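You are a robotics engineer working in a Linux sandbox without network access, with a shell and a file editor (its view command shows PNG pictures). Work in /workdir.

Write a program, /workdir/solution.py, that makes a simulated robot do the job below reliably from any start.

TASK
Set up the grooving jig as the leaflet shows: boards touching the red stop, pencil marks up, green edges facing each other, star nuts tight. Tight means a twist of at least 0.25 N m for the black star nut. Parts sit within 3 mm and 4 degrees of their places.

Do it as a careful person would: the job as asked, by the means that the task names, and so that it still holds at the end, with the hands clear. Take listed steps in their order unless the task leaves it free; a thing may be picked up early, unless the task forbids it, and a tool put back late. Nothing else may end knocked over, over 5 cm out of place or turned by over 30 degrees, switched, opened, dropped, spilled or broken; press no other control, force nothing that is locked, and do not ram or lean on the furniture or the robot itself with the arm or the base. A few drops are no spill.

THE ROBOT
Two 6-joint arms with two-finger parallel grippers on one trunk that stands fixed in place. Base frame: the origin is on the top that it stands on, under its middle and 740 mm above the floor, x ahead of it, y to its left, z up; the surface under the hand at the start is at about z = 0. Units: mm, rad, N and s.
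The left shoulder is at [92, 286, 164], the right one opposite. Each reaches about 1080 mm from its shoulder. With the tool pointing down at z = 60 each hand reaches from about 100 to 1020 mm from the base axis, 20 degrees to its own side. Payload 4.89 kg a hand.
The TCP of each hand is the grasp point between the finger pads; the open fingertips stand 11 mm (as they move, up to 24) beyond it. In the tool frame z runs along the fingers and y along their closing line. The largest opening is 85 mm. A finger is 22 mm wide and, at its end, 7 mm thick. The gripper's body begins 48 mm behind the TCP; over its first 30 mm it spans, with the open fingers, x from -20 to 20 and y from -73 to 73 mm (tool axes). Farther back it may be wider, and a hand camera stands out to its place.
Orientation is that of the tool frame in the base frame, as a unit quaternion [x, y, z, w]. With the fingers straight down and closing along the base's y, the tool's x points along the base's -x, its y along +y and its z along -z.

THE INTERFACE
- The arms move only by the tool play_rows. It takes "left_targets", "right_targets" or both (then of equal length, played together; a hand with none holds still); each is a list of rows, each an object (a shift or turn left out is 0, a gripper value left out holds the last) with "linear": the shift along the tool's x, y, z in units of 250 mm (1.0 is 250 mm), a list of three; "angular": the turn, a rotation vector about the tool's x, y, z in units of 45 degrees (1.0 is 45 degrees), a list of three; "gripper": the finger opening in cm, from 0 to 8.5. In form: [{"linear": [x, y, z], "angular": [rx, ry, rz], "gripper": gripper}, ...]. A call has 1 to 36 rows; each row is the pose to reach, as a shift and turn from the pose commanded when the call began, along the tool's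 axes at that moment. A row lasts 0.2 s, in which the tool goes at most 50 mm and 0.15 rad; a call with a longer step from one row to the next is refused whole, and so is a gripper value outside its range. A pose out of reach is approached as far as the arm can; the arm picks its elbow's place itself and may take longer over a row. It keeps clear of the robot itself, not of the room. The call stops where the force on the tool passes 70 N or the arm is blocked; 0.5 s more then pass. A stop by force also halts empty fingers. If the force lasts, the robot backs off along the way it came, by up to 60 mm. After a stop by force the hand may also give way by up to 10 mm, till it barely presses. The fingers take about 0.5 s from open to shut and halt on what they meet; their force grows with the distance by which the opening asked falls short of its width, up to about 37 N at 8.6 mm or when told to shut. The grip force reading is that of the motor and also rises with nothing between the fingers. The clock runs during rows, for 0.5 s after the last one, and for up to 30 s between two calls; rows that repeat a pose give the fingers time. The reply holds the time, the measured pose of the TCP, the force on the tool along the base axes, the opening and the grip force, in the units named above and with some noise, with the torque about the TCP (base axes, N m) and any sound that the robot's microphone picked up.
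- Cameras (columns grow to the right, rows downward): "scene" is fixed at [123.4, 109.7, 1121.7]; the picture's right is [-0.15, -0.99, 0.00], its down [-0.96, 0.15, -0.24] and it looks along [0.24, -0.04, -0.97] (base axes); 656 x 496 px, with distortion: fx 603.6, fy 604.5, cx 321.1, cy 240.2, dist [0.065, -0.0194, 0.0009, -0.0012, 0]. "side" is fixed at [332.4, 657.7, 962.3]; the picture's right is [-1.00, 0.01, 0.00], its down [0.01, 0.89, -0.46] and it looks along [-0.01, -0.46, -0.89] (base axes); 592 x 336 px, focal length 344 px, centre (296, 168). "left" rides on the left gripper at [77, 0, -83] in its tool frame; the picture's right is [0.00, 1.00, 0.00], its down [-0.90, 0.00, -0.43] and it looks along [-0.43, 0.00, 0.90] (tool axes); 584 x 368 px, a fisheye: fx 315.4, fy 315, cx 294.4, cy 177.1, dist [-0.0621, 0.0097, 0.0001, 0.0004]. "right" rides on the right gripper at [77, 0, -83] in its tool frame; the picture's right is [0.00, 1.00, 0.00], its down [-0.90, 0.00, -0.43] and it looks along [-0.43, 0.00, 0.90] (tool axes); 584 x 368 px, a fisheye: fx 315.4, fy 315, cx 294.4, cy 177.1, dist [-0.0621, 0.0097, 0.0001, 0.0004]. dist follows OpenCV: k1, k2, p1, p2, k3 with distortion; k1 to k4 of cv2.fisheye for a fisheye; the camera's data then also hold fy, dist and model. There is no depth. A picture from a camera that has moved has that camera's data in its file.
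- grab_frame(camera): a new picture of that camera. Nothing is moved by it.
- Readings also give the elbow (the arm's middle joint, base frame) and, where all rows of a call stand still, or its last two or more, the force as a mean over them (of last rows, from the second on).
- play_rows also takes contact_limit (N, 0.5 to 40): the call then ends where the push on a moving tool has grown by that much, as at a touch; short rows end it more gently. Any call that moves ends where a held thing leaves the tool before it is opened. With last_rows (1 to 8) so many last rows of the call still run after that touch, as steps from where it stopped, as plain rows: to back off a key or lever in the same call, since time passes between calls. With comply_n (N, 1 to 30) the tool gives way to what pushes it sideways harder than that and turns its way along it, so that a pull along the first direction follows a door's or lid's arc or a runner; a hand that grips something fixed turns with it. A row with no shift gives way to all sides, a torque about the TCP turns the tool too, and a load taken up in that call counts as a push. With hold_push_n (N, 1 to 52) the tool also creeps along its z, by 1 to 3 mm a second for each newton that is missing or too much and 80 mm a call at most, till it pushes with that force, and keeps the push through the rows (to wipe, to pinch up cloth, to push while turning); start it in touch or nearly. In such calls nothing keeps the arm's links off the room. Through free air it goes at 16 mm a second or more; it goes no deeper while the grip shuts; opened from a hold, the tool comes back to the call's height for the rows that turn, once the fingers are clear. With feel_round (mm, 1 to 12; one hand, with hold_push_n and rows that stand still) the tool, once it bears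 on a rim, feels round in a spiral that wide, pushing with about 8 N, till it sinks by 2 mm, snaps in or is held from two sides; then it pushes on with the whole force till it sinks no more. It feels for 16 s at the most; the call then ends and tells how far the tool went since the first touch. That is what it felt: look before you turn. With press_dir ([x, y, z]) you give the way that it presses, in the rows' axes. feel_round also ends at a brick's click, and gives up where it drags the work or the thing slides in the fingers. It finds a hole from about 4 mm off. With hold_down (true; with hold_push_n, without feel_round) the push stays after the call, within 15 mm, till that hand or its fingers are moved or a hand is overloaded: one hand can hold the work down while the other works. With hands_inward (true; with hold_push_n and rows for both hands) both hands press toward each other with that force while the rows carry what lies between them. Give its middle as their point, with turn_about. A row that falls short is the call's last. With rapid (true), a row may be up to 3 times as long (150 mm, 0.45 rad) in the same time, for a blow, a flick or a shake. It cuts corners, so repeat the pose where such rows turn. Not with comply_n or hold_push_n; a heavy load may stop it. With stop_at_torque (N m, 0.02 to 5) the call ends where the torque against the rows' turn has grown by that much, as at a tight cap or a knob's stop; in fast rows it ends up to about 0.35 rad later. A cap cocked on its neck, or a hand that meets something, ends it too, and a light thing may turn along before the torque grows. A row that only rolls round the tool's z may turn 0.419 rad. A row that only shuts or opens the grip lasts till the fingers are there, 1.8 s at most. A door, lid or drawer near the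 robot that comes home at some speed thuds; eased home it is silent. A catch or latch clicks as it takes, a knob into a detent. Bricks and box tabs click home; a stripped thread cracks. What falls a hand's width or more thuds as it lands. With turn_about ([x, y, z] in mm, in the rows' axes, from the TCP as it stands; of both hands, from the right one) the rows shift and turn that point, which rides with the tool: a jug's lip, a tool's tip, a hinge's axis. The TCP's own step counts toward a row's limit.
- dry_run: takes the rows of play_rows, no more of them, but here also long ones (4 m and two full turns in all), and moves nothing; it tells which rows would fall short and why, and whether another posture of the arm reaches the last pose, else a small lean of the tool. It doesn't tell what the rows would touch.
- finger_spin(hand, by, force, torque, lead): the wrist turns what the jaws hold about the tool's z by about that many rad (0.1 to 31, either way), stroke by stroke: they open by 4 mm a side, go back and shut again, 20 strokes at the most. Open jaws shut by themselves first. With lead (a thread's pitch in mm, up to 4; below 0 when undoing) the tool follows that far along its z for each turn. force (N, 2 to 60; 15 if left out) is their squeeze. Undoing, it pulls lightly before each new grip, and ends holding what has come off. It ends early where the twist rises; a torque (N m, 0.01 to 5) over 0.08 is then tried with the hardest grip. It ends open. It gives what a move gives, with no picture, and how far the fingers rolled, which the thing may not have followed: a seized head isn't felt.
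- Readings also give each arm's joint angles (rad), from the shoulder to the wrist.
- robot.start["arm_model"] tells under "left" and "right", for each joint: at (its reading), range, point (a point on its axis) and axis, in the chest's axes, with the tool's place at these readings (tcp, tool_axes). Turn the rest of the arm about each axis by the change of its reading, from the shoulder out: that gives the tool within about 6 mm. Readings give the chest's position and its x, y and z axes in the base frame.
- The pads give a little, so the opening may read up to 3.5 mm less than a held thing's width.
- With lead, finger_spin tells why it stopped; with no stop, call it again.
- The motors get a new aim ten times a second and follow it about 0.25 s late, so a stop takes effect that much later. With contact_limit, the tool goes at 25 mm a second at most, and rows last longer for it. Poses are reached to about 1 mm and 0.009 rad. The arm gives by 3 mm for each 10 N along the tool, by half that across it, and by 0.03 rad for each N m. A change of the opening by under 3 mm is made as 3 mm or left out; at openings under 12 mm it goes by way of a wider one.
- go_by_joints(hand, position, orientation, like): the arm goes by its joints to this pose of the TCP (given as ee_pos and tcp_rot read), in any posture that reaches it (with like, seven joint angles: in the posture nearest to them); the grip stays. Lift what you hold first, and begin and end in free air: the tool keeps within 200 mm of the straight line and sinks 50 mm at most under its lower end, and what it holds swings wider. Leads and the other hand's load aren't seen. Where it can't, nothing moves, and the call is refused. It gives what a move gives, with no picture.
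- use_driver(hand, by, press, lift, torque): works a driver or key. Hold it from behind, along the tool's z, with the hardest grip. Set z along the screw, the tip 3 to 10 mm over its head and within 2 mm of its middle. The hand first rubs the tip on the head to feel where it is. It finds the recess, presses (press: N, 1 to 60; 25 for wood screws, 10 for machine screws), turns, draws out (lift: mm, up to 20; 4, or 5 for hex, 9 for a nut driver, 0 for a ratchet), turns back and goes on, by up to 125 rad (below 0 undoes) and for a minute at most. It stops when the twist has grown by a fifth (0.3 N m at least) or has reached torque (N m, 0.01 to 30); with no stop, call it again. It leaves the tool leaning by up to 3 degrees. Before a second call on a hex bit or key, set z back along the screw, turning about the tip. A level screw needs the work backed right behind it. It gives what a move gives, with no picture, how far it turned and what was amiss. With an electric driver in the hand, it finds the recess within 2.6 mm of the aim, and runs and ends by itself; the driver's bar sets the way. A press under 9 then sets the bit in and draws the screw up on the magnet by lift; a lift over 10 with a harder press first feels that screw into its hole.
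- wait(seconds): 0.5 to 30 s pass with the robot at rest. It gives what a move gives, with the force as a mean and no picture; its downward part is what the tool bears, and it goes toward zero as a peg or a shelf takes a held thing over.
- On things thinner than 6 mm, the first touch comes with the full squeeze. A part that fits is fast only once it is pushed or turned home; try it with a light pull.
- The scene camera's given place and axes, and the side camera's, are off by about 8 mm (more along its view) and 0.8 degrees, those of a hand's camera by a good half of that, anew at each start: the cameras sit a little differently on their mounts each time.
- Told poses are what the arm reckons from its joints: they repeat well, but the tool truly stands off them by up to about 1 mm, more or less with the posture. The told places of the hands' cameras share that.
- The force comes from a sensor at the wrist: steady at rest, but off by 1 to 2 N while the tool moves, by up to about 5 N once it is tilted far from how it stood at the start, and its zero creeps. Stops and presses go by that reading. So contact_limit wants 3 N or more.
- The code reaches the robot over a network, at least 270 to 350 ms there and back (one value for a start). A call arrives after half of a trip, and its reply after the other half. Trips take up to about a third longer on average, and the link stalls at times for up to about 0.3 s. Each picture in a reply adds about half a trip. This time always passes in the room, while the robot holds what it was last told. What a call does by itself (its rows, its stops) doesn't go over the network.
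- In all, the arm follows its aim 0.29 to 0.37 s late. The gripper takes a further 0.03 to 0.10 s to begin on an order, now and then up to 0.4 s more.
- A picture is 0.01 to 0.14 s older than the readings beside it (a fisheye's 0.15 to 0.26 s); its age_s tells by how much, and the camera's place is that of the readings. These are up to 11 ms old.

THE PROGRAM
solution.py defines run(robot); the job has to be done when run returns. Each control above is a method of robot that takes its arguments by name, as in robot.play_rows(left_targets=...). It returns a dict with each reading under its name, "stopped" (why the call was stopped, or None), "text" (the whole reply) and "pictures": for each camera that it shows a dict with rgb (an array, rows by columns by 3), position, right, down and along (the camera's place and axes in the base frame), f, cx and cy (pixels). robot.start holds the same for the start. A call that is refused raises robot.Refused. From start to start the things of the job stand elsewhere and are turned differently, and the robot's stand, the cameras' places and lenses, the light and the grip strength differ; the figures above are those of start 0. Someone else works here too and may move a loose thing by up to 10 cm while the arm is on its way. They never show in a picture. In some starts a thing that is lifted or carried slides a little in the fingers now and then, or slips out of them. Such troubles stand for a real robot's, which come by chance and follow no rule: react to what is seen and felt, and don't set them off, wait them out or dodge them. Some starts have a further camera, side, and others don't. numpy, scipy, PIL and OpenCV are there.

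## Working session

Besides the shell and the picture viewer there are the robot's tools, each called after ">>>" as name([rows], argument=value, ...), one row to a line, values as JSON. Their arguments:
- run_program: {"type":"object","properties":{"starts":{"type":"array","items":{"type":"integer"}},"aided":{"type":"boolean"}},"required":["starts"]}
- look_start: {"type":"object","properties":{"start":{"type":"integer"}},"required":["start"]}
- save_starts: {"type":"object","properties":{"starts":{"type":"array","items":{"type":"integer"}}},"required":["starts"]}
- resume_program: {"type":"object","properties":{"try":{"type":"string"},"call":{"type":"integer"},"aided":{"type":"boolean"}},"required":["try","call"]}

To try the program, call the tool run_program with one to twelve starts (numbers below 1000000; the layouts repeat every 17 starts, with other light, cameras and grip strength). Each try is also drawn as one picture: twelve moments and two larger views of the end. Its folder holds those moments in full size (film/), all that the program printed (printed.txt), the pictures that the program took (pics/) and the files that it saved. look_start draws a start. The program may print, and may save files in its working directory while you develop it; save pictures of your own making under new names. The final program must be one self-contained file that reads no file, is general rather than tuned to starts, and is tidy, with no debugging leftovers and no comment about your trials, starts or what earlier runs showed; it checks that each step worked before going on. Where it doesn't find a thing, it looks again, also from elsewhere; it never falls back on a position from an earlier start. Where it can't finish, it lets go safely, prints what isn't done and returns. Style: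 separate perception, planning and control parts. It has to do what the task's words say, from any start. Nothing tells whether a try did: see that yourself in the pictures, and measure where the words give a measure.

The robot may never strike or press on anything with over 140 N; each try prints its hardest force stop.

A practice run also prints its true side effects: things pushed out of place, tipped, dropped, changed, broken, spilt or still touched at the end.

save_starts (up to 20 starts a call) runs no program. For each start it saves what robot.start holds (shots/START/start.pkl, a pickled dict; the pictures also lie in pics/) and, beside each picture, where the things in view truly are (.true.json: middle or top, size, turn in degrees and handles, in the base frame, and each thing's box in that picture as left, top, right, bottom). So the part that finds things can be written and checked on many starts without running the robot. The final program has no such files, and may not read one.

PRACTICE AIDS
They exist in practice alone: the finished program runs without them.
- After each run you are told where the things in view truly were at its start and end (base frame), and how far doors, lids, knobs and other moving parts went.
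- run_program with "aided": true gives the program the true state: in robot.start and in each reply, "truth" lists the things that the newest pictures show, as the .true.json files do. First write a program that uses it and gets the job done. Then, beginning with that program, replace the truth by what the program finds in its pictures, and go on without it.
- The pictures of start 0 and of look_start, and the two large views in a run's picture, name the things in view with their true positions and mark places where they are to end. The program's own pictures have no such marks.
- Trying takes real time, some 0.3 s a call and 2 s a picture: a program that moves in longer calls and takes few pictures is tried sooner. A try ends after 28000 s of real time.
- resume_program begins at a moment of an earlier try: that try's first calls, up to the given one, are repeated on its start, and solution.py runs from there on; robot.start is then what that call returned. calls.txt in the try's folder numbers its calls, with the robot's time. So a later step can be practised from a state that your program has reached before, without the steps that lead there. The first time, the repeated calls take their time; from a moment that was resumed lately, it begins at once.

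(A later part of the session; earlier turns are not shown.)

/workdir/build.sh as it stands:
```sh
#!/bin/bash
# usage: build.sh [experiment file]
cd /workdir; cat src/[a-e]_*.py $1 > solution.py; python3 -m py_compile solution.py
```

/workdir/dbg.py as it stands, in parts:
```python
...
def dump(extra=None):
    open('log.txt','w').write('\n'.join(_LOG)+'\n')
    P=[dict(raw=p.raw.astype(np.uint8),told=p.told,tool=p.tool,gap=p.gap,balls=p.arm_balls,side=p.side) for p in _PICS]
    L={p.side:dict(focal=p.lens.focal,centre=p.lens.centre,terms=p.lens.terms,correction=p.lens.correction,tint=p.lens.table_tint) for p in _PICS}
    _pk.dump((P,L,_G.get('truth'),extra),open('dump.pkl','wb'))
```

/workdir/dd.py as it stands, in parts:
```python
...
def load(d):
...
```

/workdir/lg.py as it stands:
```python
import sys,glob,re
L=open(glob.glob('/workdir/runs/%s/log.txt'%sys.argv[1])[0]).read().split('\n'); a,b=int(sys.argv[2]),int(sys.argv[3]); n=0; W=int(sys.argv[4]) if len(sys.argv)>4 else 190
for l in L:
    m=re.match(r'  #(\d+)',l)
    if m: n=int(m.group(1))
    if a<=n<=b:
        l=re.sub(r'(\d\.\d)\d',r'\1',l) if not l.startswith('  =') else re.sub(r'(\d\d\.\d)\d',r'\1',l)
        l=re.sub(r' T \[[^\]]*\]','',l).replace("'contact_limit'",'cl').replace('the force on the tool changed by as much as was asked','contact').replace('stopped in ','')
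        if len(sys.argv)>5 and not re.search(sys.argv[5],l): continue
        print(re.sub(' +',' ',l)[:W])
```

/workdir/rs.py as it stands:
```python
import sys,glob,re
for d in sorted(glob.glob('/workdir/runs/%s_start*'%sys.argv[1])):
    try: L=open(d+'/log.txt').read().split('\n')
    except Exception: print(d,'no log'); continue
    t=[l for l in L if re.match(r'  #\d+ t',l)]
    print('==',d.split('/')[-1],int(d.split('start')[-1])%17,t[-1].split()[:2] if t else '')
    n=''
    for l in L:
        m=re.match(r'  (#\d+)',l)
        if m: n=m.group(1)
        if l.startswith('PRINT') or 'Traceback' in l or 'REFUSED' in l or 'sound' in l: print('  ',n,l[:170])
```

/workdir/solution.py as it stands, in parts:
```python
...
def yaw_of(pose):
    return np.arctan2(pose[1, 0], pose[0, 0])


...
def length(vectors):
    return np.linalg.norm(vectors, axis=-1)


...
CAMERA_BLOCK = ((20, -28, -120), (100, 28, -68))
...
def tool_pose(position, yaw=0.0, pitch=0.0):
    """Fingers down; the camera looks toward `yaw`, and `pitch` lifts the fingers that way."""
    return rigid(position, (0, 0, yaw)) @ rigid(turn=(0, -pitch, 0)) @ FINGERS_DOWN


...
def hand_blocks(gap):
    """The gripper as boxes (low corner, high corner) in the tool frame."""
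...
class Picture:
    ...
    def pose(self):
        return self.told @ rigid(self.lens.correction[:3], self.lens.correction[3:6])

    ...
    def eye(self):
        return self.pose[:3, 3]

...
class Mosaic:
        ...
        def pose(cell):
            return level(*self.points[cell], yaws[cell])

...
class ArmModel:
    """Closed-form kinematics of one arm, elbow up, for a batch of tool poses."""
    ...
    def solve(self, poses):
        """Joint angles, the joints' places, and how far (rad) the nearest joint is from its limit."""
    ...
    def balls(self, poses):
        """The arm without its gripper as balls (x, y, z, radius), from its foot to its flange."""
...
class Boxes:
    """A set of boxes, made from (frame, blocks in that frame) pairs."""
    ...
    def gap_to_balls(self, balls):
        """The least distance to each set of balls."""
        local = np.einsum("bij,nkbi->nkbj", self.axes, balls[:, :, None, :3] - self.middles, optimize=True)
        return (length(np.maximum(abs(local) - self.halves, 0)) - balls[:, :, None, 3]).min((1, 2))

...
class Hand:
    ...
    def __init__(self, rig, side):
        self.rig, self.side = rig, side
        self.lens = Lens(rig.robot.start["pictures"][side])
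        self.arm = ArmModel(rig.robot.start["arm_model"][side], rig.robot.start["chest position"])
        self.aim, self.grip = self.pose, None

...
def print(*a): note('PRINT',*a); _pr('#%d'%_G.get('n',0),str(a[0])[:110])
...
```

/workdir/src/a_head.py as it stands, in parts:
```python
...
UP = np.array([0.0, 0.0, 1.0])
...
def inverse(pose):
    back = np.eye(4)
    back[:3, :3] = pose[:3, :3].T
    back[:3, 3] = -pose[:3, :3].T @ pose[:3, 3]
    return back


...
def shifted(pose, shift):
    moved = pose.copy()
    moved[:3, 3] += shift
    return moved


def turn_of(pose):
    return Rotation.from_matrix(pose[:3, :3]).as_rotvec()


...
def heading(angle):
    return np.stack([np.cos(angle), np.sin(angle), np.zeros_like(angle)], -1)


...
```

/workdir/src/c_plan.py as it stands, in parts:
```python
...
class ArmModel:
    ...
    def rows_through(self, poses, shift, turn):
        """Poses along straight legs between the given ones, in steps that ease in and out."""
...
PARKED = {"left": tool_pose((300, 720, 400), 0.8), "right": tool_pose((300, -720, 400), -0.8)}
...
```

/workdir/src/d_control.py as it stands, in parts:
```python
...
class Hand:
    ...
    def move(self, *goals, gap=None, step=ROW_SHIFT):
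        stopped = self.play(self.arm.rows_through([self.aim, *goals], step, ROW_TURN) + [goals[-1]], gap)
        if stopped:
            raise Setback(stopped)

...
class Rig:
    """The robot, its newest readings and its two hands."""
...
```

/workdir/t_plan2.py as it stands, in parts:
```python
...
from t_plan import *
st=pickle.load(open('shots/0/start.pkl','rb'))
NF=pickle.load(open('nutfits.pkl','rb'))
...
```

```bash
cd /workdir && cat src/e_job.py
```

```text
# ---------------------------------------------------------------------------- going about and looking

class Scout:
    """Takes the hands about without collisions, and keeps the scene up to date from their pictures."""

    OVERVIEWS = [((330, 470), (420, 150)), ((260, 420), (340, 90), (470, 300)), ((400, 540), (280, 260), (480, 60))]
    CALIBRATION_VIEWS = [((30, 0, 230), 0, -CAMERA_LEAN), ((-30, 0, 140), 0, 0), ((0, -30, 165), 1, 0), ((0, 20, 95), 1, 0),
                         ((0, 30, 165), -1, 0), ((0, -20, 95), -1, 0)]
    USUAL_HEIGHTS = {WASHER: 19.0, NUT: 18.0}

    def __init__(self, robot):
        self.rig, self.scene = Rig(robot), Scene()
        self.hands = self.rig.hands
        self.planner = Planner(self.scene, {side: hand.arm for side, hand in self.hands.items()})
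        self.overviews = itertools.cycle(self.OVERVIEWS)
        self.facings = itertools.cycle((0.0, 0.8, -0.8))
        self.lost_at, self.vacant = None, []

    def go(self, hand, goal, gap=None):
        grip = hand.grip
        load = grip.part.kind.solids(inverse(grip.hold)) if grip else ()
        space = self.planner.space(hand.side, max(hand.gap, gap or 0), grip and grip.part, load,
                                   self.rig.arm_balls([OTHER_SIDE[hand.side]]))
        way = space.route(hand.aim, goal)
        if way is None:
            raise Setback("there is no free way for the arm")
        hand.move(*way, gap=gap)

    def park(self, hand):
        if length((hand.pose - PARKED[hand.side])[:3, 3]) > 10:
            self.go(hand, PARKED[hand.side], FULL_GAP)

    def travel(self, hand, goal, gap=None):
        self.park(self.hands[OTHER_SIDE[hand.side]])
        self.planner.working = hand.side
        self.go(hand, goal, gap)

    def views(self, side, poses):
        """Pictures from those of the poses that this arm can get to."""
        pictures, space = [], self.planner.space(side, FULL_GAP)
        for pose in poses:
            if space.clearance([pose])[0] > 10:
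                self.travel(self.hands[side], pose, FULL_GAP)
                pictures.append(self.hands[side].look())
        return pictures

    def look_at(self, point, height, count, facing=0.0):
        return self.views(*self.planner.viewpoints(point, height, count, facing))

    def overview(self):
        """Pictures of the whole table, from other places than the last time."""
        spots, pictures = next(self.overviews), []
        for side in (self.planner.working, OTHER_SIDE[self.planner.working]):
            sign = 1 if side == "left" else -1
            own = self.views(side, [tool_pose((x, sign * y, 370), 0, -CAMERA_LEAN) for x, y in spots])
            if not self.hands[side].lens.calibrated:
                learn_table_tint(own)
            pictures += own
        return pictures

    def get_bearings(self):
        """Finds the jig and the leaflet, calibrates both cameras on the jig, and finds the loose parts."""
        for hand in self.hands.values():
            if hand.pose[2, 3] < 360:
                hand.move(shifted(hand.aim, (-60, 0, 50)))
        for hand in self.hands.values():
            self.park(hand)
        pictures = self.overview()
        jig = find_jig(pictures)
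        leaflet = None if jig is None else find_leaflet(pictures, jig)
        if leaflet is None:
            raise Setback("the jig and its leaflet are not to be seen")
        self.scene.jig, self.scene.leaflet, fits = jig, leaflet, []
        poses = [tool_pose(jig[:3, 3] * (1, 1, 0) + offset, turn * np.pi / 2, pitch) for offset, turn, pitch in self.CALIBRATION_VIEWS]
        for side in (self.planner.working, OTHER_SIDE[self.planner.working]):
            close = self.views(side, poses)
            fit, share = calibrate(close, jig) if len(close) > 2 else (jig, 0.0)
            if share < 0.5:
                raise Setback("the jig does not show clearly")
            fits.append(fit)
            pictures += close
        self.scene.jig = level(*np.mean([fit[:3, 3] for fit in fits], 0), yaw_of(sum(fits)))
        self.take_stock(pictures)

    def note_parts(self, kind, pictures, heights, region):
        for height in heights:
            if self.scene.missing(kind) > 0:
                count = 1 if kind is HARDWARE_BOARD else 10 if kind.discs else 4
                poses = find_parts(kind, pictures, count, self.USUAL_HEIGHTS.get(kind, kind.thickness) + height, **region)
                self.scene.add(kind, [pose for pose in poses if all(length((pose - gone)[:3, 3]) > 6 for gone in self.vacant)])

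    def take_stock(self, pictures):
        self.scene.parts, self.vacant = self.scene.placed, []
        for kind in (BOARD, STRIP, RAIL, HARDWARE_BOARD, NUT, WASHER):
            self.note_parts(kind, pictures, [0], WORK_AREA)

    def searches(self):
        """Yields pictures, and the region to search in them: where a part was lost, the whole table, then bit by bit."""
        facing = next(self.facings)
        if self.lost_at is not None:
            spot, self.lost_at = self.lost_at * (1, 1, 0), None
            yield self.look_at(spot, 230, 3, facing), {"centre": spot[:2], "half": (270, 270)}
        yield self.overview(), WORK_AREA
        for row, x in enumerate((480, 320, 160)):
            for y in np.linspace(-540, 540, 6)[::(-1) ** row]:
                yield self.look_at(np.array([x, y, 0.0]), 170, 2, facing), {"centre": (x, y), "half": (200, 200)}

    def search(self, kind):
        heights = (0, 18, 36) if kind is not WASHER else (0, -16, 14, 28)
        for pictures, region in self.searches():
            if pictures:
                self.note_parts(kind, pictures, heights, region)
            if self.scene.loose(kind):
                return
        self.vacant = []
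        raise Setback(f"no {kind.name} is to be found")

    def lose(self, part):
        """Forgets where the part is; returns the setback to raise."""
        self.scene.parts.remove(part)
        self.scene.vacate(part)
        self.lost_at = part.middle
        return Setback(f"the {part.kind.name} is not where it was")

    def examine(self, part):
        pictures = self.look_at(part.middle, 80 if part.kind.discs else 140, 2)
        pose = measure_lying(part.kind, pictures, part.pose) if pictures else None
        if pose is None:
            self.vacant.append(part.pose)
            raise self.lose(part)
        part.pose = pose

    def jig_in(self, picture, held=None):
        """The jig's pose as this picture shows it."""
        return fit_jig(picture, self.scene.jig, self.scene.placed + ([held] if held else []))

    def inspect(self):
        """Measures the flat parts in the jig from above; returns those that don't show."""
        jig, middle = self.scene.jig, self.scene.jig[:3, 3] * (1, 1, 0)
        yaw = wrap(yaw_of(jig) + np.pi / 2, np.pi)
        pose = tool_pose(middle + 30 * heading(yaw) + 190 * UP, yaw, -CAMERA_LEAN)
        pictures = next(filter(None, (self.views(side, [pose]) for side in self.planner.sides_for(middle))), None)
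        picture, = pictures or self.look_at(middle, 200, 1)
        seen, unseen = self.jig_in(picture) @ inverse(jig), []
        for part in (part for part in self.scene.placed if not part.kind.discs):
            above = [other for other in self.scene.placed if other.pose[2, 3] > part.pose[2, 3] + 7]
            pose = measure_placed(part.kind, picture, seen @ part.pose, above)
            if pose is None:
                unseen.append(part)
            else:
                part.pose = inverse(seen) @ pose
        return unseen


# ---------------------------------------------------------------------------- taking, putting and pushing

class Worker(Scout):
    """The robot's manual skills."""

    def take(self, grip):
        hand, part, kind = self.hands[grip.side], grip.part, grip.part.kind
        self.travel(hand, shifted(grip.tool_at(part.pose), lift_for(kind) * UP), grip.opening)
        for height in (28, None):
            pose = measure_again(kind, hand.look(), part.pose)
            if pose is None:
                raise self.lose(part)
            part.pose = pose
            if height:
                hand.move(shifted(grip.tool_at(pose), height * UP))
        goal = grip.tool_at(part.pose)
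        pinches = carry(grip.hold, tip_reach(kind.width) * UP)[2] > -1
        touched = hand.feel(shifted(goal, (-6 if pinches else 0) * UP))
        if hand.pose[2, 3] < goal[2, 3] + 2.5:
            if touched:
                hand.rise(0.3 + tip_reach(kind.width) - tip_reach(grip.opening))
            hand.set_gap(kind.width - 10)
            hand.grip = grip
        if not hand.holds:
            hand.grip = None
            hand.set_gap(grip.opening)
            self.planner.failed_grips.append(goal)
            raise Setback(f"the fingers did not get hold of the {kind.name}")
        grip.hold = inverse(part.pose) @ hand.pose
        hand.rise(lift_for(kind))
        self.measure_hold(hand)
        return hand

    @staticmethod
    def measure_hold(hand):
        """Finds how the part sits in the fingers now; returns the picture."""
        grip, picture = hand.grip, hand.look()
        pose = measure_held(grip.part.kind, picture, picture.tool @ inverse(grip.hold)) if hand.holds else None
        if pose is None:
            raise Setback(f"the {grip.part.kind.name} has slipped")
        grip.part.pose, grip.hold = pose, inverse(pose) @ picture.tool
        return picture

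    def carry_over(self, hand, place, least):
        """Carries the held part to at least this high over the place; tells how high it is."""
        kind = hand.grip.part.kind
        height = max(least, lift_for(kind) - kind.underside(place))
        self.travel(hand, shifted(hand.grip.tool_at(place), height * UP))
        return height

    def let_go(self, hand, pose, gap):
        part, hand.grip = hand.grip.part, None
        hand.set_gap(gap)
        part.pose = pose
        hand.rise(lift_for(part.kind))

    def set_down(self, hand, place):
        grip = hand.grip
        height = self.carry_over(hand, place, 40)
        with contextlib.suppress(Setback):
            self.measure_hold(hand)
        goal = grip.tool_at(place)
        if not hand.holds or not self.planner.reaches(hand.side, shifted(goal, 4 * UP), grip.part.kind.width + RELEASE, grip.part):
            raise Setback(f"the {grip.part.kind.name} has slipped")
        hand.move(shifted(goal, height * UP), shifted(goal, 30 * UP))
        hand.feel(shifted(goal, -3 * UP))
        self.let_go(hand, place, grip.opening)

    def line_up(self, hand, place, height, tolerance):
        """Holds the part `height` over a place in the jig's frame; returns the tool's pose with the part in that place."""
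        grip, kind = hand.grip, hand.grip.part.kind
        ends = [(sign * (kind.hole_offset or kind.length / 4), 0, 0) for sign in (-1, 1)]
        above = self.carry_over(hand, self.scene.jig @ place, height + 18)
        for _ in range(4):
            seen = self.jig_in(self.measure_hold(hand), grip.part) @ place
            if kind is NUT:
                self.hold_true(grip)
            miss = carry(grip.part.pose, ends) - carry(shifted(seen, height * UP), ends)
            if length(miss[:, :2]).max() < tolerance and abs(miss[:, 2]).max() < 1.5:
                return shifted(hand.aim, (grip.tool_at(seen) - hand.pose)[2, 3] * UP)
            goal = grip.tool_at(seen)
            if not self.planner.reaches(hand.side, shifted(goal, 5 * UP), kind.width + RELEASE, grip.part):
                raise Setback(f"the {kind.name} can't be fitted as it is held")
            hand.move(*[shifted(goal, stop * UP) for stop in sorted({above, height}, reverse=True)])
            above = height
        return goal

    @staticmethod
    def hold_true(grip):
        """A nut has to sit on the wrist's axis to be spun; what little it seems to lean is left out."""
        tool, middle = grip.tool_at(grip.part.pose), grip.part.middle
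        if slant_of(grip.hold) > np.radians(4) or length(carry(inverse(tool), middle)[:2]) > 1.6:
            raise Setback("the star nut sits askew in the fingers")
        pose = leant(grip.part.pose, -tool[:3, 2])
        grip.part.pose = shifted(pose, middle - carry(pose, NUT.middle))
        grip.hold = inverse(grip.part.pose) @ tool

    def lay(self, hand, place):
        goal = self.line_up(hand, place, 40, 1.2)
        hand.move(shifted(goal, 20 * UP))
        hand.feel(shifted(goal, -2 * UP))
        if hand.pose[2, 3] > goal[2, 3] + 4:
            raise Setback("something is in the way of the board")

    def slip_over_studs(self, hand, place):
        height = STUD_HEIGHT + 3 - hand.grip.part.kind.underside(place)
        for _ in range(3):
            goal = self.line_up(hand, place, height, 0.45)
            hand.feel(shifted(goal, (height - 7) * UP), step=2)
            if hand.pose[2, 3] > goal[2, 3] + height - 4.5:
                hand.feel_for_hole(8)
            hand.feel(shifted(hand.aim, (goal[2, 3] - 1 - hand.aim[2, 3]) * UP))
            if hand.holds and hand.pose[2, 3] < goal[2, 3] + 2.5:
                return
            hand.rise(goal[2, 3] + height + 10 - hand.aim[2, 3])
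        raise Setback(f"the {hand.grip.part.kind.name} does not go over the studs")

    def fingers_to(self, spot, gap):
        """Brings the fingertips, closing along the spot's y, over a spot in the jig's frame; returns the hand and its pose there."""
        poses = [self.scene.jig @ spot @ tool_pose((0, 0, tip_reach(gap)), yaw) for yaw in (0, np.pi)]
        for side, pose in itertools.product(self.planner.sides_for(poses[0][:3, 3]), poses):
            if self.planner.reaches(side, pose, gap):
                hand = self.hands[side]
                self.travel(hand, shifted(pose, 62 * UP), gap)
                return hand, self.jig_in(hand.look()) @ inverse(self.scene.jig) @ pose
        raise Setback("the fingers have no room")

    def push(self, start, travel, gap, force):
        """Sets the fingertips down at `start`, in the jig's frame, and pushes along its x; tells whether the force was met."""
        hand, pose = self.fingers_to(start, gap)
        way = (self.scene.jig @ start)[:3, 0]
        hand.move(shifted(pose, 18 * UP))
        if hand.feel(pose):
            raise Setback("the fingers met something")
        resisted = hand.feel(shifted(pose, travel * way), force, 2)
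        hand.move(shifted(hand.aim, -4 * way), shifted(hand.aim, 62 * UP - 4 * way))
        return resisted

    def press(self, spot):
        """Presses down on a spot in the jig's frame."""
        hand, pose = self.fingers_to(shifted(spot, 8 * UP), 0)
        hand.move(shifted(pose, 8 * UP))
        hand.feel(shifted(pose, -25 * UP), 12)
        hand.rise(70)

    def clear_hands(self):
        """Gets the hands up and empty again after a setback."""
        for hand in self.hands.values():
            if hand.grip and not hand.holds:
                part, hand.grip = hand.grip.part, None
                part.pose = hand.pose
                self.lose(part)
            if hand.pose[2, 3] < 130:
                hand.rise(130 - hand.pose[2, 3])
            if hand.grip:
                place = self.planner.resting_place(hand.grip)
                if place is None:
                    self.release(hand)
                else:
                    self.set_down(hand, place)

    def release(self, hand):
        """Lowers what the hand holds till it rests on something, and lets go."""
        part = hand.grip.part
        hand.feel(shifted(hand.aim, -hand.aim[2, 3] * UP))
        self.let_go(hand, hand.pose @ inverse(hand.grip.hold), hand.grip.opening)
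        self.lose(part)


# ======================================================================================
# The job
# ======================================================================================

TIGHTENING_TORQUE = 0.4
PATIENCE = 9


class Job:
    """The leaflet's steps, each checked before the next."""

    def __init__(self, robot):
        self.worker = Worker(robot)
        self.scene, self.planner = self.worker.scene, self.worker.planner

    def steps(self):
        fitters = {BOARD: self.lay_board, STRIP: self.fit_strip, RAIL: self.fit_rail, WASHER: self.fit_washer, NUT: self.fit_nut}
        steps = [("finding the jig and the parts", self.worker.get_bearings)]
        for kind, fitter in fitters.items():
            if kind is WASHER:
                steps.append(("bringing the boards up to the stop", self.square_boards))
            steps += [(f"{kind.name} {number}", partial(fitter, slot)) for number, slot in enumerate(self.scene.slots_of(kind), 1)]
        return steps + [("the last check", self.check_all)]

    def do(self):
        steps = self.steps()
        while steps and self.insist(*steps[0]):
            steps.pop(0)
        self.withdraw()
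        print("Not done: " + ", ".join(name for name, _ in steps) if steps else "The jig is set up.")

    def insist(self, name, step):
        """Tries a step till it works, taking stock of the table anew if it keeps failing."""
        for attempt in range(PATIENCE):
            try:
                if attempt:
                    self.worker.clear_hands()
                if attempt % 3 == 2 and self.scene.parts:
                    self.worker.take_stock(self.worker.overview())
                step()
                return True
            except Setback as setback:
                print(f"{name}: {setback}")
        return False

    def withdraw(self):
        with contextlib.suppress(Setback):
            self.worker.clear_hands()
        for hand in self.worker.hands.values():
            with contextlib.suppress(Setback):
                if hand.grip:
                    self.worker.release(hand)
                self.worker.park(hand)

    # ------------------------------------------------------------------------ fetching

    def fetch(self, slot, pose):
        """Takes a part for the slot in a grip that suits `pose`, in the jig's frame.

        Returns the hand and that pose, turned as suits the grip; or None once the slot is found filled."""
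        places = [self.scene.jig @ pose @ level(yaw=turn) for turn in slot.turns]
        for _ in range(8):
            if slot.part:
                return None
            if not self.scene.loose(slot.kind):
                self.worker.search(slot.kind)
            part = self.planner.handiest(self.scene.loose(slot.kind), places)
            self.worker.examine(part)
            if self.scene.adopt(part):
                continue
            plan = self.planner.transfer(part, places)
            if plan:
                return self.worker.take(plan[0]), inverse(self.scene.jig) @ plan[1]
            plan = self.planner.regrip(part, places)
            if plan is None:
                self.planner.failed_grips.clear()
                raise Setback(f"the fingers can't get at the {part.kind.name}")
            self.worker.set_down(self.worker.take(plan[0]), plan[1])
        raise Setback(f"the {slot.kind.name} does not come to lie well")

    def fill(self, slot, release, put):
        """Fetches a part, has `put` bring it to the pose `release` in the jig's frame, and lets it go there."""
        fetched = self.fetch(slot, release)
        if fetched:
            hand, place = fetched
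            put(hand, place)
            self.scene.occupy(slot, hand.grip.part)
            fall = (slot.pose - place)[2, 3] * UP
            self.worker.let_go(hand, self.scene.jig @ shifted(place, fall), slot.kind.width + RELEASE)

    def see_to(self, slot):
        """Checks from above that a flat part lies in its slot, and presses it down if it hangs on the studs."""
        for _ in range(3):
            if slot.part in self.worker.inspect():
                raise self.worker.lose(slot.part)
            if not self.scene.fits(slot.part, slot):
                self.scene.vacate(slot.part)
                raise Setback("it lies beside its place")
            lies = inverse(self.scene.jig) @ slot.part.pose
            ends = [lies @ level(x=sign * slot.kind.hole_offset * 0.55) for sign in (-1, 1)]
            higher = max(ends, key=lambda end: end[2, 3])
            if higher[2, 3] < slot.pose[2, 3] + 2:
                return
            self.worker.press(level(*higher[:3, 3], yaw_of(higher)))
        raise Setback("it does not lie flat")

    # ------------------------------------------------------------------------ the steps

    def lay_board(self, slot):
        """Lays a board a little off its place, where the fingers have room."""
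        self.fill(slot, shifted(slot.pose, (-8.5, 6.5 * np.sign(slot.pose[1, 3]), 0)), self.worker.lay)
        self.see_to(slot)

    def square_boards(self):
        """Pushes the boards together, clear of the strips' places, and up to the stop."""
        for attempt in range(4):
            self.worker.inspect()
            pushes = self.planner.squaring_pushes(0.8 if attempt < 3 else 1.5)
            if not pushes:
                return
            for slot, start, travel, gap in pushes:
                self.worker.push(start, travel, gap, 8)
                self.scene.note_push(slot, start)
        raise Setback("the boards do not lie together at the stop")

    def fit_strip(self, slot):
        """A strip is let go above its place, as the boards leave no room for the inner finger."""
        if not slot.part:
            self.square_boards()
        self.fill(slot, shifted(slot.pose, (GRIP_DEPTH + 2) * UP), self.worker.slip_over_studs)
        self.see_to(slot)

    def fit_rail(self, slot):
        self.fill(slot, slot.pose, self.worker.slip_over_studs)
        self.see_to(slot)

    def fit_washer(self, slot):
        self.fill(slot, shifted(slot.pose, 5 * UP), self.worker.slip_over_studs)
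        self.see_on_stud(slot)

    def see_on_stud(self, slot):
        """Checks that a washer or nut sits on its stud; tells how far above its place it is."""
        part = slot.part
        pictures = self.worker.look_at(part.middle, 80, 2)
        pose = measure_on_stud(part.kind, pictures, self.scene.jig @ slot.pose) if pictures else None
        if pose is None:
            raise self.worker.lose(part)
        part.pose = pose
        if not self.scene.fits(part, slot):
            self.scene.vacate(part)
            raise Setback("it lies beside its stud")
        return (pose - self.scene.jig @ slot.pose)[2, 3]

    def fit_nut(self, slot):
        fetched = self.fetch(slot, slot.pose)
        if fetched:
            hand, place = fetched
            goal = self.worker.line_up(hand, place, 11, 0.45)
            if not hand.feel(shifted(goal, 2 * UP), step=2) or not hand.holds:
                raise Setback("the nut did not meet the stud")
            self.scene.occupy(slot, hand.grip.part)
            slot.part.pose, hand.grip = self.scene.jig @ place, None
        else:
            hand = self.fingers_round(slot)
        tight = self.screw_down(hand)
        hand.rise(50, 58)
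        if self.see_on_stud(slot) > 3.5:
            self.unscrew(slot)
            raise Setback("the nut did not run down the thread")
        if not tight:
            raise Setback("the nut is not tight")

    def fingers_round(self, slot):
        """Brings the open fingers round the nut that sits on this stud."""
        top = slot.pose[2, 3] + max(self.see_on_stud(slot), 0)
        hand, pose = self.worker.fingers_to(level(*slot.pose[:2, 3], top - 13 - tip_reach(NUT.width) + tip_reach(58)), 58)
        hand.move(shifted(pose, 20 * UP))
        if hand.feel(pose):
            raise Setback("the fingers met something")
        return hand

    @staticmethod
    def screw_down(hand):
        """Spins the nut till a fresh grip finds it tight."""
        turned = 0.0
        for _ in range(7):
            rolled, tight = hand.spin(31, TIGHTENING_TORQUE)
            turned += rolled
            if tight and rolled < 1 or turned > 55:
                return tight
        return False

    def unscrew(self, slot):
        hand, part = self.fingers_round(slot), slot.part
        for _ in range(3):
            if abs(hand.gap - NUT.width) > 5:
                hand.spin(-31, 2 * TIGHTENING_TORQUE)
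        if abs(hand.gap - NUT.width) < 5:
            self.scene.vacate(part)
            hand.grip = Grip(hand.side, part, next(straight_holds(NUT)), 58)

    def check_all(self):
        unseen = self.worker.inspect()
        for slot in self.scene.slots:
            shift, turn = self.scene.misfit(slot.part, slot)
            if slot.part in unseen or length(shift) > 3 or turn > np.radians(4):
                print(f"A {slot.kind.name} may be off its place.")


def run(robot):
    Job(robot).do()
```

```bash
cd /workdir && python3 rs.py 010; python3 lg.py 010_start77 192 222 220
```

```text
== 010_start68 0 ['#673', 't1985.0']
   #348 PRINT washer 3: the washer is not where it was
   #388 PRINT washer 4: the washer is not where it was
   #399 PRINT washer 4: the washer is not where it was
   #417 PRINT washer 4: the washer is not where it was
   #428 PRINT washer 4: the washer is not where it was
   #439 PRINT washer 4: the washer is not where it was
   #611 PRINT star nut 4: the fingers did not get hold of the star nut
   #613 PRINT star nut 4: stopped in row 4 (right hand): the arm was blocked (arm near the robot's body); the commanded pose is now the measured one
   #672 PRINT A board may be off its place.
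   #672 PRINT A fence strip may be off its place.
   #673 PRINT The jig is set up.
== 010_start77 9 ['#552', 't1721.9']
   #205 PRINT guide rail 1: stopped in row 10 (right hand): the held thing left the tool; the commanded pose is now the measured one
   #472 PRINT star nut 3: stopped in row 6 (right hand): the held thing left the tool; the commanded pose is now the measured one
   #551 PRINT A fence strip may be off its place.
   #551 PRINT A fence strip may be off its place.
   #552 PRINT The jig is set up.
 #192 look right pic64 <259.5 -19.9 190.0 y-179.9 t154.7>
 = fit_jig <0.00 0.41 -0.15 y-0.07 t0.01>
 = measure_placed board, pic64, <254.7 -19.7 33.9 y90.0 t0.36>, () -> <254.8 -19.8 33.9 y90.1 t0.31> 0.0s
 = measure_placed board, pic64, <202.5 -19.5 33.8 y89.9 t0.28>, () -> <202.8 -19.6 33.8 y89.9 t0.27> 0.0s
 = measure_placed fence strip, pic64, <300.5 -20.0 34.0 y-89.9 t0.01>, () -> <299.9 -19.1 33.9 y-89.5 t2.11> 0.0s
 = measure_placed fence strip, pic64, <157.7 -20.4 32.5 y89.7 t1.61>, () -> <157.5 -19.7 33.3 y90.2 t4.53> 0.0s
INSPECT board<0.1 -25.6 15.9 y0.1 t0.3> board<0.3 26.3 15.9 y-0.0 t0.2> strip<0.8 -70.7 15.9 y-179.5 t2.1> strip<0.2 71.6 15.3 y0.2 t4.5> unseen 0
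< insist True
> insist guide rail 1, partial
> examine guide rail<321.3 -435.4 12.0 y-7.4 t0.0>
 #193 t428.8 r 12r <321.0 -435.5 146.6 y-179.8 t179.7> F [0.1 0. 0.4] gap 85.0 0.1 
 #194 look right pic65 <321.0 -435.5 146.6 y-179.8 t179.7>
 #195 t431.6 r 7r <321.9 -435.3 146.7 y-89.9 t179.7> F [-0.2 -0.3 0.4] gap 85.0 0.0 
 #196 look right pic66 <321.9 -435.3 146.7 y-89.9 t179.7>
 = fit_lying guide rail, (pic65, pic66), <321.3 -435.4 12.0 y-7.41 t0.00> -> (<321.7 -437.9 12.0 y-7.47 t0.00>, 1.00) 0.1s
 = measure_lying guide rail, (pic65, pic66), <321.3 -435.4 12.0 y-7.41 t0.00> -> <321.7 -437.9 12.0 y-7.47 t0.00> 0.1s
> take Grip(right guide rail<321.7 -437.9 12.0 y-7.4 t0.0> hold<0.0 0.0 12.8 y180.0 t180.0> o58)
 #197 t436.1 r 15r <320.9 -438.3 114.2 y172.5 t180.0> F [0.7 0. 0.6] gap 58.5 0.1 
 #198 look right pic67 <320.9 -438.3 114.2 y172.5 t180.0>
 = measure_again guide rail, pic67, <321.7 -437.9 12.0 y-7.47 t0.00> -> <321.7 -437.7 12.0 y-7.50 t0.00> 0.0s
 #199 t438.3 r 4r <321.6 -438.2 53.0 y172.6 t179.6> F [ 0.5 -0.4 0.9] gap 58.5 0.0 
 #200 look right pic68 <321.6 -438.2 53.0 y172.6 t179.6>
 = measure_again guide rail, pic68, <321.7 -437.7 12.0 y-7.50 t0.00> -> <321.7 -437.3 12.0 y-7.49 t0.00> 0.0s
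 #201 t441.5 r 9r {cl: 4.0} <321.7 -437.4 24.7 y172.6 t179.6> F [-0.4 -0.4 0.5] gap 58.5 0.1 
 #202 t443.0 r 2r <321.7 -437.4 24.7 y172.6 t179.6> F [-0.3 -0.6 1.7] gap 40.2 20.8 
 #203 t445.1 r 6r <321.3 -437.6 114.3 y172.6 t179.6> F [-0.2 -0.6 -1.3] gap 40.2 19.8 
 #204 look right pic69 <321.3 -437.6 114.3 y172.6 t179.6>
 = fit_held_flat guide rail, pic69, <321.3 -437.5 101.6 y-7.49 t0.11> -> (<320.9 -437.7 101.2 y-7.49 t0.18>, 0.89) 0.1s
< take right
> slip_over_studs right, <62.5 0.0 28.0 y-90.0 t0.0>
> line_up right, <62.5 0.0 28.0 y-90.0 t0.0>, 24.0, 0.4
 #205 t448.3 r 13r <248.8 -55.9 114.1 y178.5 t179.2> F [ 0.2 -0.2 0.2] gap 30.4 0.1 STOP row 10 (right hand): the held thing left the tool; the commanded pose is now the measured one
! Setback in line_up row 10 (right hand): the held thing left the tool; the commanded pose is now the measured one
! Setback in slip_over_studs row 10 (right hand): the held thing left the tool; the commanded pose is now the measured one
PRINT guide rail 1: row 10 (right hand): the held thing left the tool; the commanded pose is now the measured one
> clear_hands 
 #206 t449.6 r 2r <248.8 -56.1 130.2 y178.5 t179.4> F [ 0.2 -0.9 -0.1] gap 30.4 0.1 
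> regrip guide rail<249.5 -349.0 12.0 y5.0 t0.0>, (<229.5 42.5 46.1 y0.0 t0.0>)
< regrip (Grip(right guide rail<249.5 -349.0 12.0 y5.0 t0.0> hold<5.7 -0.0 14.1 y-0.0 t165.0> o58), <316.0 -384.0 12.0 y-45.0 t0.0>)
> examine guide rail<249.5 -349.0 12.0 y5.0 t0.0>
 #207 t455.3 r 20r <249.7 -348.7 146.0 y-44.9 t179.7> F [ 0.3 0.1 -0.6] gap 85.0 0.1 
 #208 look right pic70 <249.7 -348.7 146.0 y-44.9 t179.7>
 #209 t461.3 r 23r <249.4 -349.8 146.3 y0.1 t179.8> F [-0.1 -0.3 0.7] gap 85.0 0.1 
 #210 look right pic71 <249.4 -349.8 146.3 y0.1 t179.8>
 = fit_lying guide rail, (pic70, pic71), <249.5 -349.0 12.0 y5.04 t0.00> -> (<250.0 -350.6 12.0 y5.30 t0.00>, 1.00) 0.1s
 = measure_lying guide rail, (pic70, pic71), <249.5 -349.0 12.0 y5.04 t0.00> -> <250.0 -350.6 12.0 y5.30 t0.00> 0.1s
> regrip guide rail<250.0 -350.6 12.0 y5.3 t0.0>, (<229.5 42.5 46.1 y0.0 t0.0>)
< regrip (Grip(right guide rail<250.0 -350.6 12.0 y5.3 t0.0> hold<5.7 -0.0 14.1 y-0.0 t165.0> o58), <316.0 -384.0 12.0 y-45.0 t0.0>)
> take Grip(right guide rail<250.0 -350.6 12.0 y5.3 t0.0> hold<5.7 -0.0 14.1 y-0.0 t165.0> o58)
 #211 t464.5 r 5r <256.0 -349.8 115.0 y5.1 t165.1> F [ 0.1 -0.1 0.8] gap 58.1 0.0 
 #212 look right pic72 <256.0 -349.8 115.0 y5.1 t165.1>
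 = measure_again guide rail, pic72, <250.0 -350.6 12.0 y5.30 t0.00> -> <249.7 -350.5 12.0 y5.24 t0.00> 0.0s
 #213 t466.7 r 4r <255.5 -350.2 54.0 y5.0 t165.2> F [0.1 0.2 0.8] gap 58.1 0.0 
 #214 look right pic73 <255.5 -350.2 54.0 y5.0 t165.2>
 = measure_again guide rail, pic73, <249.7 -350.5 12.0 y5.24 t0.00> -> <249.6 -350.5 12.0 y5.25 t0.00> 0.0s
 #215 t469.7 r 8r {cl: 4.0} <255.0 -350.6 26.2 y5.0 t164.8> F [-0.2 0.2 1.2] gap 58.1 0.2 
 #216 t471.2 r 2r <254.9 -350.5 26.2 y5.0 t164.8> F [-1.3 0.8 3.9] gap 40.2 20.6 
 #217 t473.3 r 6r <255.0 -349.9 115.2 y5.0 t164.8> F [ 0.5 0.5 -1.4] gap 40.2 20.6 
 #218 look right pic74 <255.0 -349.9 115.2 y5.0 t164.8>
 = fit_held_flat guide rail, pic74, <249.7 -349.9 101.0 y5.25 t0.00> -> (<249.4 -350.5 100.7 y5.22 t0.05>, 0.83) 0.0s
< take right
> set_down right, <316.0 -384.0 12.0 y-45.0 t0.0>
 #219 t482.0 r 36r <311.2 -382.5 115.5 y-87.5 t165.3> F [-0.4 0.1 -0.2] gap 40.2 21.0 
 #220 t484.3 r 7r <320.4 -387.8 115.5 y-45.1 t164.7> F [ 0. -0.6 -0.2] gap 40.2 20.8 
 #221 look right pic75 <320.4 -387.8 115.5 y-45.1 t164.7>
 = fit_held_flat guide rail, pic75, <316.2 -383.9 101.0 y-44.9 t0.14> -> (<316.5 -384.2 100.7 y-44.9 t0.20>, 0.95) 0.0s
 #222 t486.7 r 5r <320.0 -387.5 57.0 y-45.0 t164.8> F [ 0.1 -0.4 0. ] gap 40.2 20.4 
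```

```bash
cd /workdir && grep -h -B3 -A3 "TEXT.*\(robot\|short\)" runs/010_start*/log.txt | cut -c1-520 | head -60; grep -h "near the robot" runs/010_start*/log.txt | cut -c1-400
```

```text
> examine washer<20.60 135.26 14.76 y-10.53 t39.95>
  #384 t761.0  r 26r  <299.80 -720.10 400.80 y134.31 t179.89> F [-0.2 -0.1 -0.7] T [ 0.01 -0.02 -0.02] gap 85.2 0.0 
  #385 t766.2  l 25r  <171.30 291.30 237.70 y124.82 t179.89> F [ 0.1 -0.2 -0.8] T [0.01 0.03 0.02] gap 84.8 0.1 
      TEXT left hand out of reach, approached as far as the arm can: row 18 (row 18: the arm would meet the robot's body; short by 29.0 mm and 0.07 rad)
  #386 look left pic132 <171.30 291.30 237.70 y124.82 t179.89>
  #387 t767.7  l 8r  <171.00 290.60 236.90 y124.87 t179.74> F [ 1.   0.3 -0.8] T [-0.04  0.13  0.01] gap 84.8 0.0 
      TEXT left hand out of reach, approached as far as the arm can: row 1 (row 1: the arm would meet the robot's body; short by 20.0 mm and 0.017 rad)
  #388 look left pic133 <171.00 290.60 236.90 y124.87 t179.74>
  = measure_lying washer, (pic132, pic133), <20.60 135.26 14.76 y-10.53 t39.95> -> None 0.2s
! Setback in examine the washer is not where it was
--
> clear_hands 
> search washer
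  #389 t769.5  l 24r  <171.00 290.60 236.90 y124.87 t179.74> F [ 1.   0.  -0.7] T [0.   0.13 0.01] gap 84.8 0.1 
      TEXT left hand out of reach, approached as far as the arm can: row 1 (row 1: the arm would meet the robot's body; short by 5.0 mm and 0.07 rad)
  #390 look left pic134 <171.00 290.60 236.90 y124.87 t179.74>
  #391 t773.2  l 12r  <20.20 134.70 228.40 y46.01 t179.51> F [-0.1  0.  -0.4] T [ 0.   -0.01 -0.01] gap 84.8 0.0 
  #392 look left pic135 <20.20 134.70 228.40 y46.01 t179.51>
--
  = refit_round star nut, (pic219), <225.86 -359.45 25.41 y-67.72 t0.11>, ndarray, (2, 2, 0.50, 0.01, 0.01, 0.01) -> (<225.87 -359.44 25.34 y-67.72 t0.09>, 1.11) 0.4s
  = measure_again star nut, pic219, <225.86 -359.45 25.41 y-67.72 t0.11> -> <225.87 -359.44 25.34 y-67.72 t0.09> 0.4s
  #610 t1698.0  r 9r {'contact_limit': 4.0} <229.40 -357.90 38.00 y-149.94 t167.93> F [-1.8 -0.6  0. ] T [ 0.09 -0.23  0.02] gap 57.2 0.0 
      TEXT right hand out of reach, approached as far as the arm can: row 9 (row 9: the arm would meet the robot's body; short by 3.0 mm and 0.0 rad)
  #611 t1699.3  r 2r  <229.40 -357.90 38.00 y-149.94 t167.93> F [-1.4 -0.5  0. ] T [ 0.08 -0.18  0.02] gap 57.2 0.0 
! Setback in take the fingers did not get hold of the star nut
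PRINT star nut 4: the fingers did not get hold of the star nut
--
> examine fence strip<157.69 -235.66 16.00 y-10.41 t0.00>
  #148 t343.5  l 20r  <298.60 719.60 401.40 y-133.95 t179.84> F [-0.6 -0.4 -1.3] T [ 0.04 -0.11 -0.01] gap 85.0 0.1 
  #149 t348.6  r 21r  <190.40 -280.00 196.10 y-106.42 t179.53> F [ 0.1 -0.2 -0.2] T [0.03 0.   0.01] gap 84.6 0.1 
      TEXT right hand out of reach, approached as far as the arm can: row 18 (row 18: the arm would meet the robot's body; short by 23.0 mm and 0.087 rad)
  #150 look right pic49 <190.40 -280.00 196.10 y-106.42 t179.53>
  #151 t350.2  r 16r  <190.50 -280.00 196.10 y-106.42 t179.77> F [-0.2 -0.3  0. ] T [ 0.04 -0.05  0.01] gap 84.6 0.0 
      TEXT right hand out of reach, approached as far as the arm can: row 1 (row 1: the arm would meet the robot's body; short by 3.0 mm and 0.07 rad)
  #152 look right pic50 <190.50 -280.00 196.10 y-106.42 t179.77>
  = fit_lying fence strip, (pic49, pic50), <157.69 -235.66 16.00 y-10.41 t0.00> -> (<157.63 -236.68 16.00 y-10.26 t0.00>, 1.00) 0.1s
  = measure_lying fence strip, (pic49, pic50), <157.69 -235.66 16.00 y-10.41 t0.00> -> <157.63 -236.68 16.00 y-10.26 t0.00> 0.1s
  #613 t1704.4  r 17r  <233.40 -363.30 129.60 y-136.78 t169.49> F [-0.3 -1.3  0.1] T [ 0.2  -0.05 -0.03] gap 85.2 0.0 STOP stopped in row 4 (right hand): the arm was blocked (arm near the robot's body); the commanded pose is now the measured one
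! Setback in examine stopped in row 4 (right hand): the arm was blocked (arm near the robot's body); the commanded pose is now the measured one
PRINT star nut 4: stopped in row 4 (right hand): the arm was blocked (arm near the robot's body); the commanded pose is now the measured one
```

```bash
cd /workdir && cat > t_self.py <<'E'
import pickle,numpy as np,solution as S
from solution import *
np.set_printoptions(precision=1,suppress=True,linewidth=200)
st=pickle.load(open('shots/0/start.pkl','rb'))
arms={s:ArmModel(st['arm_model'][s],st['chest position']) for s in ('left','right')}
def rep(side,pose,gap):
    arm=arms[side]; balls=arm.balls(pose[None])[0]
    loc=balls.copy(); loc[:,:3]=(balls[:,:3]-pose[:3,3])@pose[:3,:3]
    for name,B in (('hand',Boxes([(np.eye(4),hand_blocks(gap))])),('cam',Boxes([(np.eye(4),CAMERA_BLOCK)]))):
        g=np.array([B.gap_to_balls(loc[None,k:k+1])[0] for k in range(22)]); print(' ',name,g.argmin(),g.min().round(1),end='')
    d=length(balls[:15,None,:3]-balls[None,26:,:3])-balls[:15,None,3]-balls[None,26:,3]
    k=np.unravel_index(d.argmin(),d.shape); print('  wrist',k[0],k[1]+26,d.min().round(1), 'joints',arm.solve(pose[None])[0][0].round(2))
# yaw_of(tool)=yaw+180
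rep('left',tool_pose((171.3,291.3,237.7),np.radians(124.8-180)),85)
rep('right',tool_pose((190.4,-280,196.1),np.radians(-106.4-180)),85)
for p in (12,-12):
  rep('right',tool_pose((229.4,-357.9,38),np.radians(-149.9-180),np.radians(p)),57)
for p in (10.5,-10.5):
  rep('right',tool_pose((233.4,-363.3,129.6),np.radians(-136.8-180),np.radians(p)),85)
E
python3 t_self.py; python3 lg.py 010_start68 600 625 200 | grep -v "^ =" | head -50
```

```text
 #600 look right pic215 <258.2 17.0 146.5 y-90.0 t179.8>
< see_on_stud 0.0
< insist True
> insist star nut 4, partial
> regrip star nut<226.1 -359.4 24.5 y-127.9 t2.4>, (<400.8 16.8 72.9 y90.0 t0.0>, <400.8 16.8 72.9 y120.0 t0.0>, <400.8 16.8 72.9 y150.0 t0.0>, <400.8 16.8 72.9 y-179.9 t0.0>, <400.8 16.8 72.9 y-149.9
< regrip (Grip(right star nut<226.1 -359.4 24.5 y-127.9 t2.4> hold<-3.7 1.2 8.8 y-22.1 t165.7> o58), <284.0 -320.0 25.0 y-158.0 t0.0>)
> examine star nut<226.1 -359.4 24.5 y-127.9 t2.4>
 #601 t1672.7 r 12r <269.1 -402.0 128.1 y-45.0 t179.7> F [-0.6 -0.3 -0.2] gap 85.2 0.1 
 #602 look right pic216 <269.1 -402.0 128.1 y-45.0 t179.7>
 #603 t1681.3 r 36r <269.2 -320.2 178.0 y56.8 t179.8> F [-0.3 -0.4 -1.1] gap 85.2 0.2 
 #604 t1683.4 r 6r <269.1 -316.5 127.9 y45.1 t179.7> F [-1. -0.3 -0.3] gap 85.2 0.0 
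 #605 look right pic217 <269.1 -316.5 127.9 y45.1 t179.7>
> regrip star nut<226.0 -359.3 25.4 y-67.7 t0.0>, (<400.8 16.8 72.9 y90.0 t0.0>, <400.8 16.8 72.9 y120.0 t0.0>, <400.8 16.8 72.9 y150.0 t0.0>, <400.8 16.8 72.9 y-179.9 t0.0>, <400.8 16.8 72.9 y-149.9 
< regrip (Grip(right star nut<226.0 -359.3 25.4 y-67.7 t0.0> hold<-0.4 3.2 9.0 y-82.2 t168.0> o58), <284.0 -320.0 25.0 y-97.7 t0.0>)
> take Grip(right star nut<226.0 -359.3 25.4 y-67.7 t0.0> hold<-0.4 3.2 9.0 y-82.2 t168.0> o58)
 #606 t1691.9 r 26r <229.3 -357.7 110.1 y-149.9 t167.9> F [-0.9 -1. 0.2] gap 57.2 0.0 
 #607 look right pic218 <229.3 -357.7 110.1 y-149.9 t167.9>
 #608 t1694.5 r 4r <229.2 -357.8 62.6 y-149.9 t167.9> F [ 0. -0.4 0.5] gap 57.2 0.1 
 #609 look right pic219 <229.2 -357.8 62.6 y-149.9 t167.9>
 #610 t1698.0 r 9r {cl: 4.0} <229.4 -357.9 38.0 y-149.9 t167.9> F [-1.8 -0.6 0. ] gap 57.2 0.0 
 TEXT right hand out of reach, approached as far as the arm can: row 9 (row 9: the arm would meet the robot's body; short by 3.0 mm and 0.0 rad)
 #611 t1699.3 r 2r <229.4 -357.9 38.0 y-149.9 t167.9> F [-1.4 -0.5 0. ] gap 57.2 0.0 
! Setback in take the fingers did not get hold of the star nut
PRINT star nut 4: the fingers did not get hold of the star nut
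> clear_hands 
 #612 t1701.4 r 6r <228.9 -358.2 129.5 y-149.9 t168.0> F [-0.8 -0.7 -1. ] gap 57.2 0.0 
> regrip star nut<225.8 -359.4 25.3 y-67.7 t0.0>, (<400.8 16.8 72.9 y90.0 t0.0>, <400.8 16.8 72.9 y120.0 t0.0>, <400.8 16.8 72.9 y150.0 t0.0>, <400.8 16.8 72.9 y-179.9 t0.0>, <400.8 16.8 72.9 y-149.9 
< regrip (Grip(right star nut<225.8 -359.4 25.3 y-67.7 t0.0> hold<-1.4 10.7 11.0 y-82.3 t168.0> o58), <284.0 -320.0 25.0 y-97.7 t0.0>)
> examine star nut<225.8 -359.4 25.3 y-67.7 t0.0>
 #613 t1704.4 r 17r <233.4 -363.3 129.6 y-136.7 t169.4> F [-0.3 -1.3 0.1] gap 85.2 0.0 STOP row 4 (right hand): the arm was blocked (arm near the robot's body); the commanded pose is now the measured 
 TEXT stops so far: 1
! Setback in examine row 4 (right hand): the arm was blocked (arm near the robot's body); the commanded pose is now the measured one
PRINT star nut 4: row 4 (right hand): the arm was blocked (arm near the robot's body); the commanded pose is now the measured one
> clear_hands 
 #614 t1705.7 r 2r <233.4 -363.3 129.6 y-136.7 t169.4> F [-0.2 -1.3 -0.2] gap 85.2 0.0 
 TEXT stops so far: 1
 #615 t1708.6 r 10r <330.0 -470.4 370.6 y-179.9 t154.5> F [-0.8 -1.6 0.3] gap 85.2 0.1 
 TEXT stops so far: 1
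 #616 look right pic220 <330.0 -470.4 370.6 y-179.9 t154.5>
 #617 t1711.9 r 10r <419.8 -150.2 369.9 y-179.9 t154.4> F [-0.6 -2. -0.2] gap 85.2 0.0 
 TEXT stops so far: 1
 #618 look right pic221 <419.8 -150.2 369.9 y-179.9 t154.4>
 #619 t1716.3 r 15r <299.7 -720.1 400.4 y133.9 t179.6> F [-0.7 0.7 -1.4] gap 85.2 0.0 
 TEXT stops so far: 1
 #620 t1719.4 l 11r <329.9 470.1 369.7 y179.7 t154.3> F [-0.4 -0.6 -0.5] gap 85.2 0.1 
 TEXT stops so far: 1
 #621 look left pic222 <329.9 470.1 369.7 y179.7 t154.3>
 #622 t1722.8 l 10r <419.7 149.6 369.3 y179.8 t154.3> F [-0.9 -0.8 -1. ] gap 85.2 0.0 
 TEXT stops so far: 1
 #623 look left pic223 <419.7 149.6 369.3 y179.8 t154.3>Traceback (most recent call last):
  File "/workdir/t_self.py", line 14, in <module>
    rep('left',tool_pose((171.3,291.3,237.7),np.radians(124.8-180)),85)
    ~~~^^^^^^^^^^^^^^^^^^^^^^^^^^^^^^^^^^^^^^^^^^^^^^^^^^^^^^^^^^^^^^^^
  File "/workdir/t_self.py", line 10, in rep
    g=np.array([B.gap_to_balls(loc[None,k:k+1])[0] for k in range(22)]); print(' ',name,g.argmin(),g.min().round(1),end='')
                                                                         ~~~~~^^^^^^^^^^^^^^^^^^^^^^^^^^^^^^^^^^^^^^^^^^^^^
TypeError: print() got an unexpected keyword argument 'end'
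```

View /workdir/start0/pics/000_side.png

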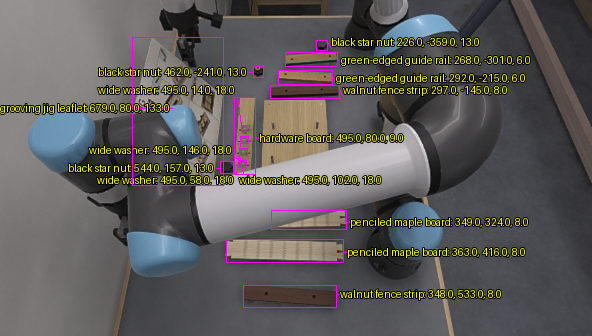

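```bash
cd /workdir && ./build.sh && python3 t_self.py && cat > exp_dry.py <<'E'

import pickle
def run(robot):
    rig=Rig(robot); out=[]
    rng=np.random.default_rng(int(robot.start['left_ee_pos'][0]*10))
    for side in ('right','left'):
        hand=rig.hands[side]; sg=1 if side=='left' else -1
        hand.move(shifted(hand.aim,(-60,0,50)))
    for side in ('right','left'):
        rig.hands[side].move(PARKED[side])
    for side in ('right','left'):
        hand=rig.hands[side]; sg=1 if side=='left' else -1; arm=hand.arm
        home=tool_pose((380,sg*286,260),0)
        for gap in (85,45):
            hand.move(home,gap=gap)
            for n in range(60):
                b=rng.uniform(-1.5,1.5); z=rng.choice([25,40,80,130,200,260,330]); yaw=b+rng.uniform(-3.0,3.0); pitch=rng.choice([0,0,0,0.2,-0.2,0.45,-0.45])
                far=tool_pose(arm.base*(1,1,0)+300*heading(b)+z*UP,yaw,pitch)
                if abs(far[1,3])<130: continue
                pre=arm.rows_through([hand.aim,far],400,1.0)
                radii=np.arange(270,60,-8)[:36-len(pre)]
                poses=pre+[tool_pose(arm.base*(1,1,0)+r*heading(b)+z*UP,yaw,pitch) for r in radii]
                steps=inverse(hand.aim)@np.array(poses)
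                rows=[{"linear":(s[:3,3]/250).tolist(),"angular":(turn_of(s)/(np.pi/4)).tolist()} for s in steps]
                try: r=robot.dry_run(**{side+'_targets':rows}); t=r['text']; keys={k:v for k,v in r.items() if k not in('text','pictures')}
                except robot.Refused as e: t='REFUSED %s'%e; keys={}
                out.append((side,gap,np.array(poses),len(pre),t,keys))
        hand.move(PARKED[side])
    pickle.dump(out,open('dry.pkl','wb'))
    print(out[0][4][:600]); print(out[0][5])
E
./build.sh exp_dry.py
```

```text
  hand 5 17.9  cam 3 69.2  wrist 4 35 125.5 joints [-0.1 -1.1  2.4  1.3  1.6 -1. ]
  hand 5 18.1  cam 3 52.8  wrist 4 35 107.7 joints [ 0.  -1.   2.5  1.5  1.6 -1.2]
  hand 5 -66.0  cam 6 -47.1  wrist 5 35 -98.1 joints [-1.3 -1.9  2.8  0.8  1.4 -1.8]
  hand 4 46.1  cam 3 12.9  wrist 7 30 23.6 joints [-0.2 -0.6  2.8  2.1  1.7 -0.8]
  hand 5 -66.0  cam 4 -32.1  wrist 5 35 3.8 joints [-1.  -1.4  2.6  1.2  1.4 -1.8]
  hand 4 20.9  cam 3 28.4  wrist 4 35 84.9 joints [-0.2 -0.8  2.6  1.7  1.7 -1. ]
```

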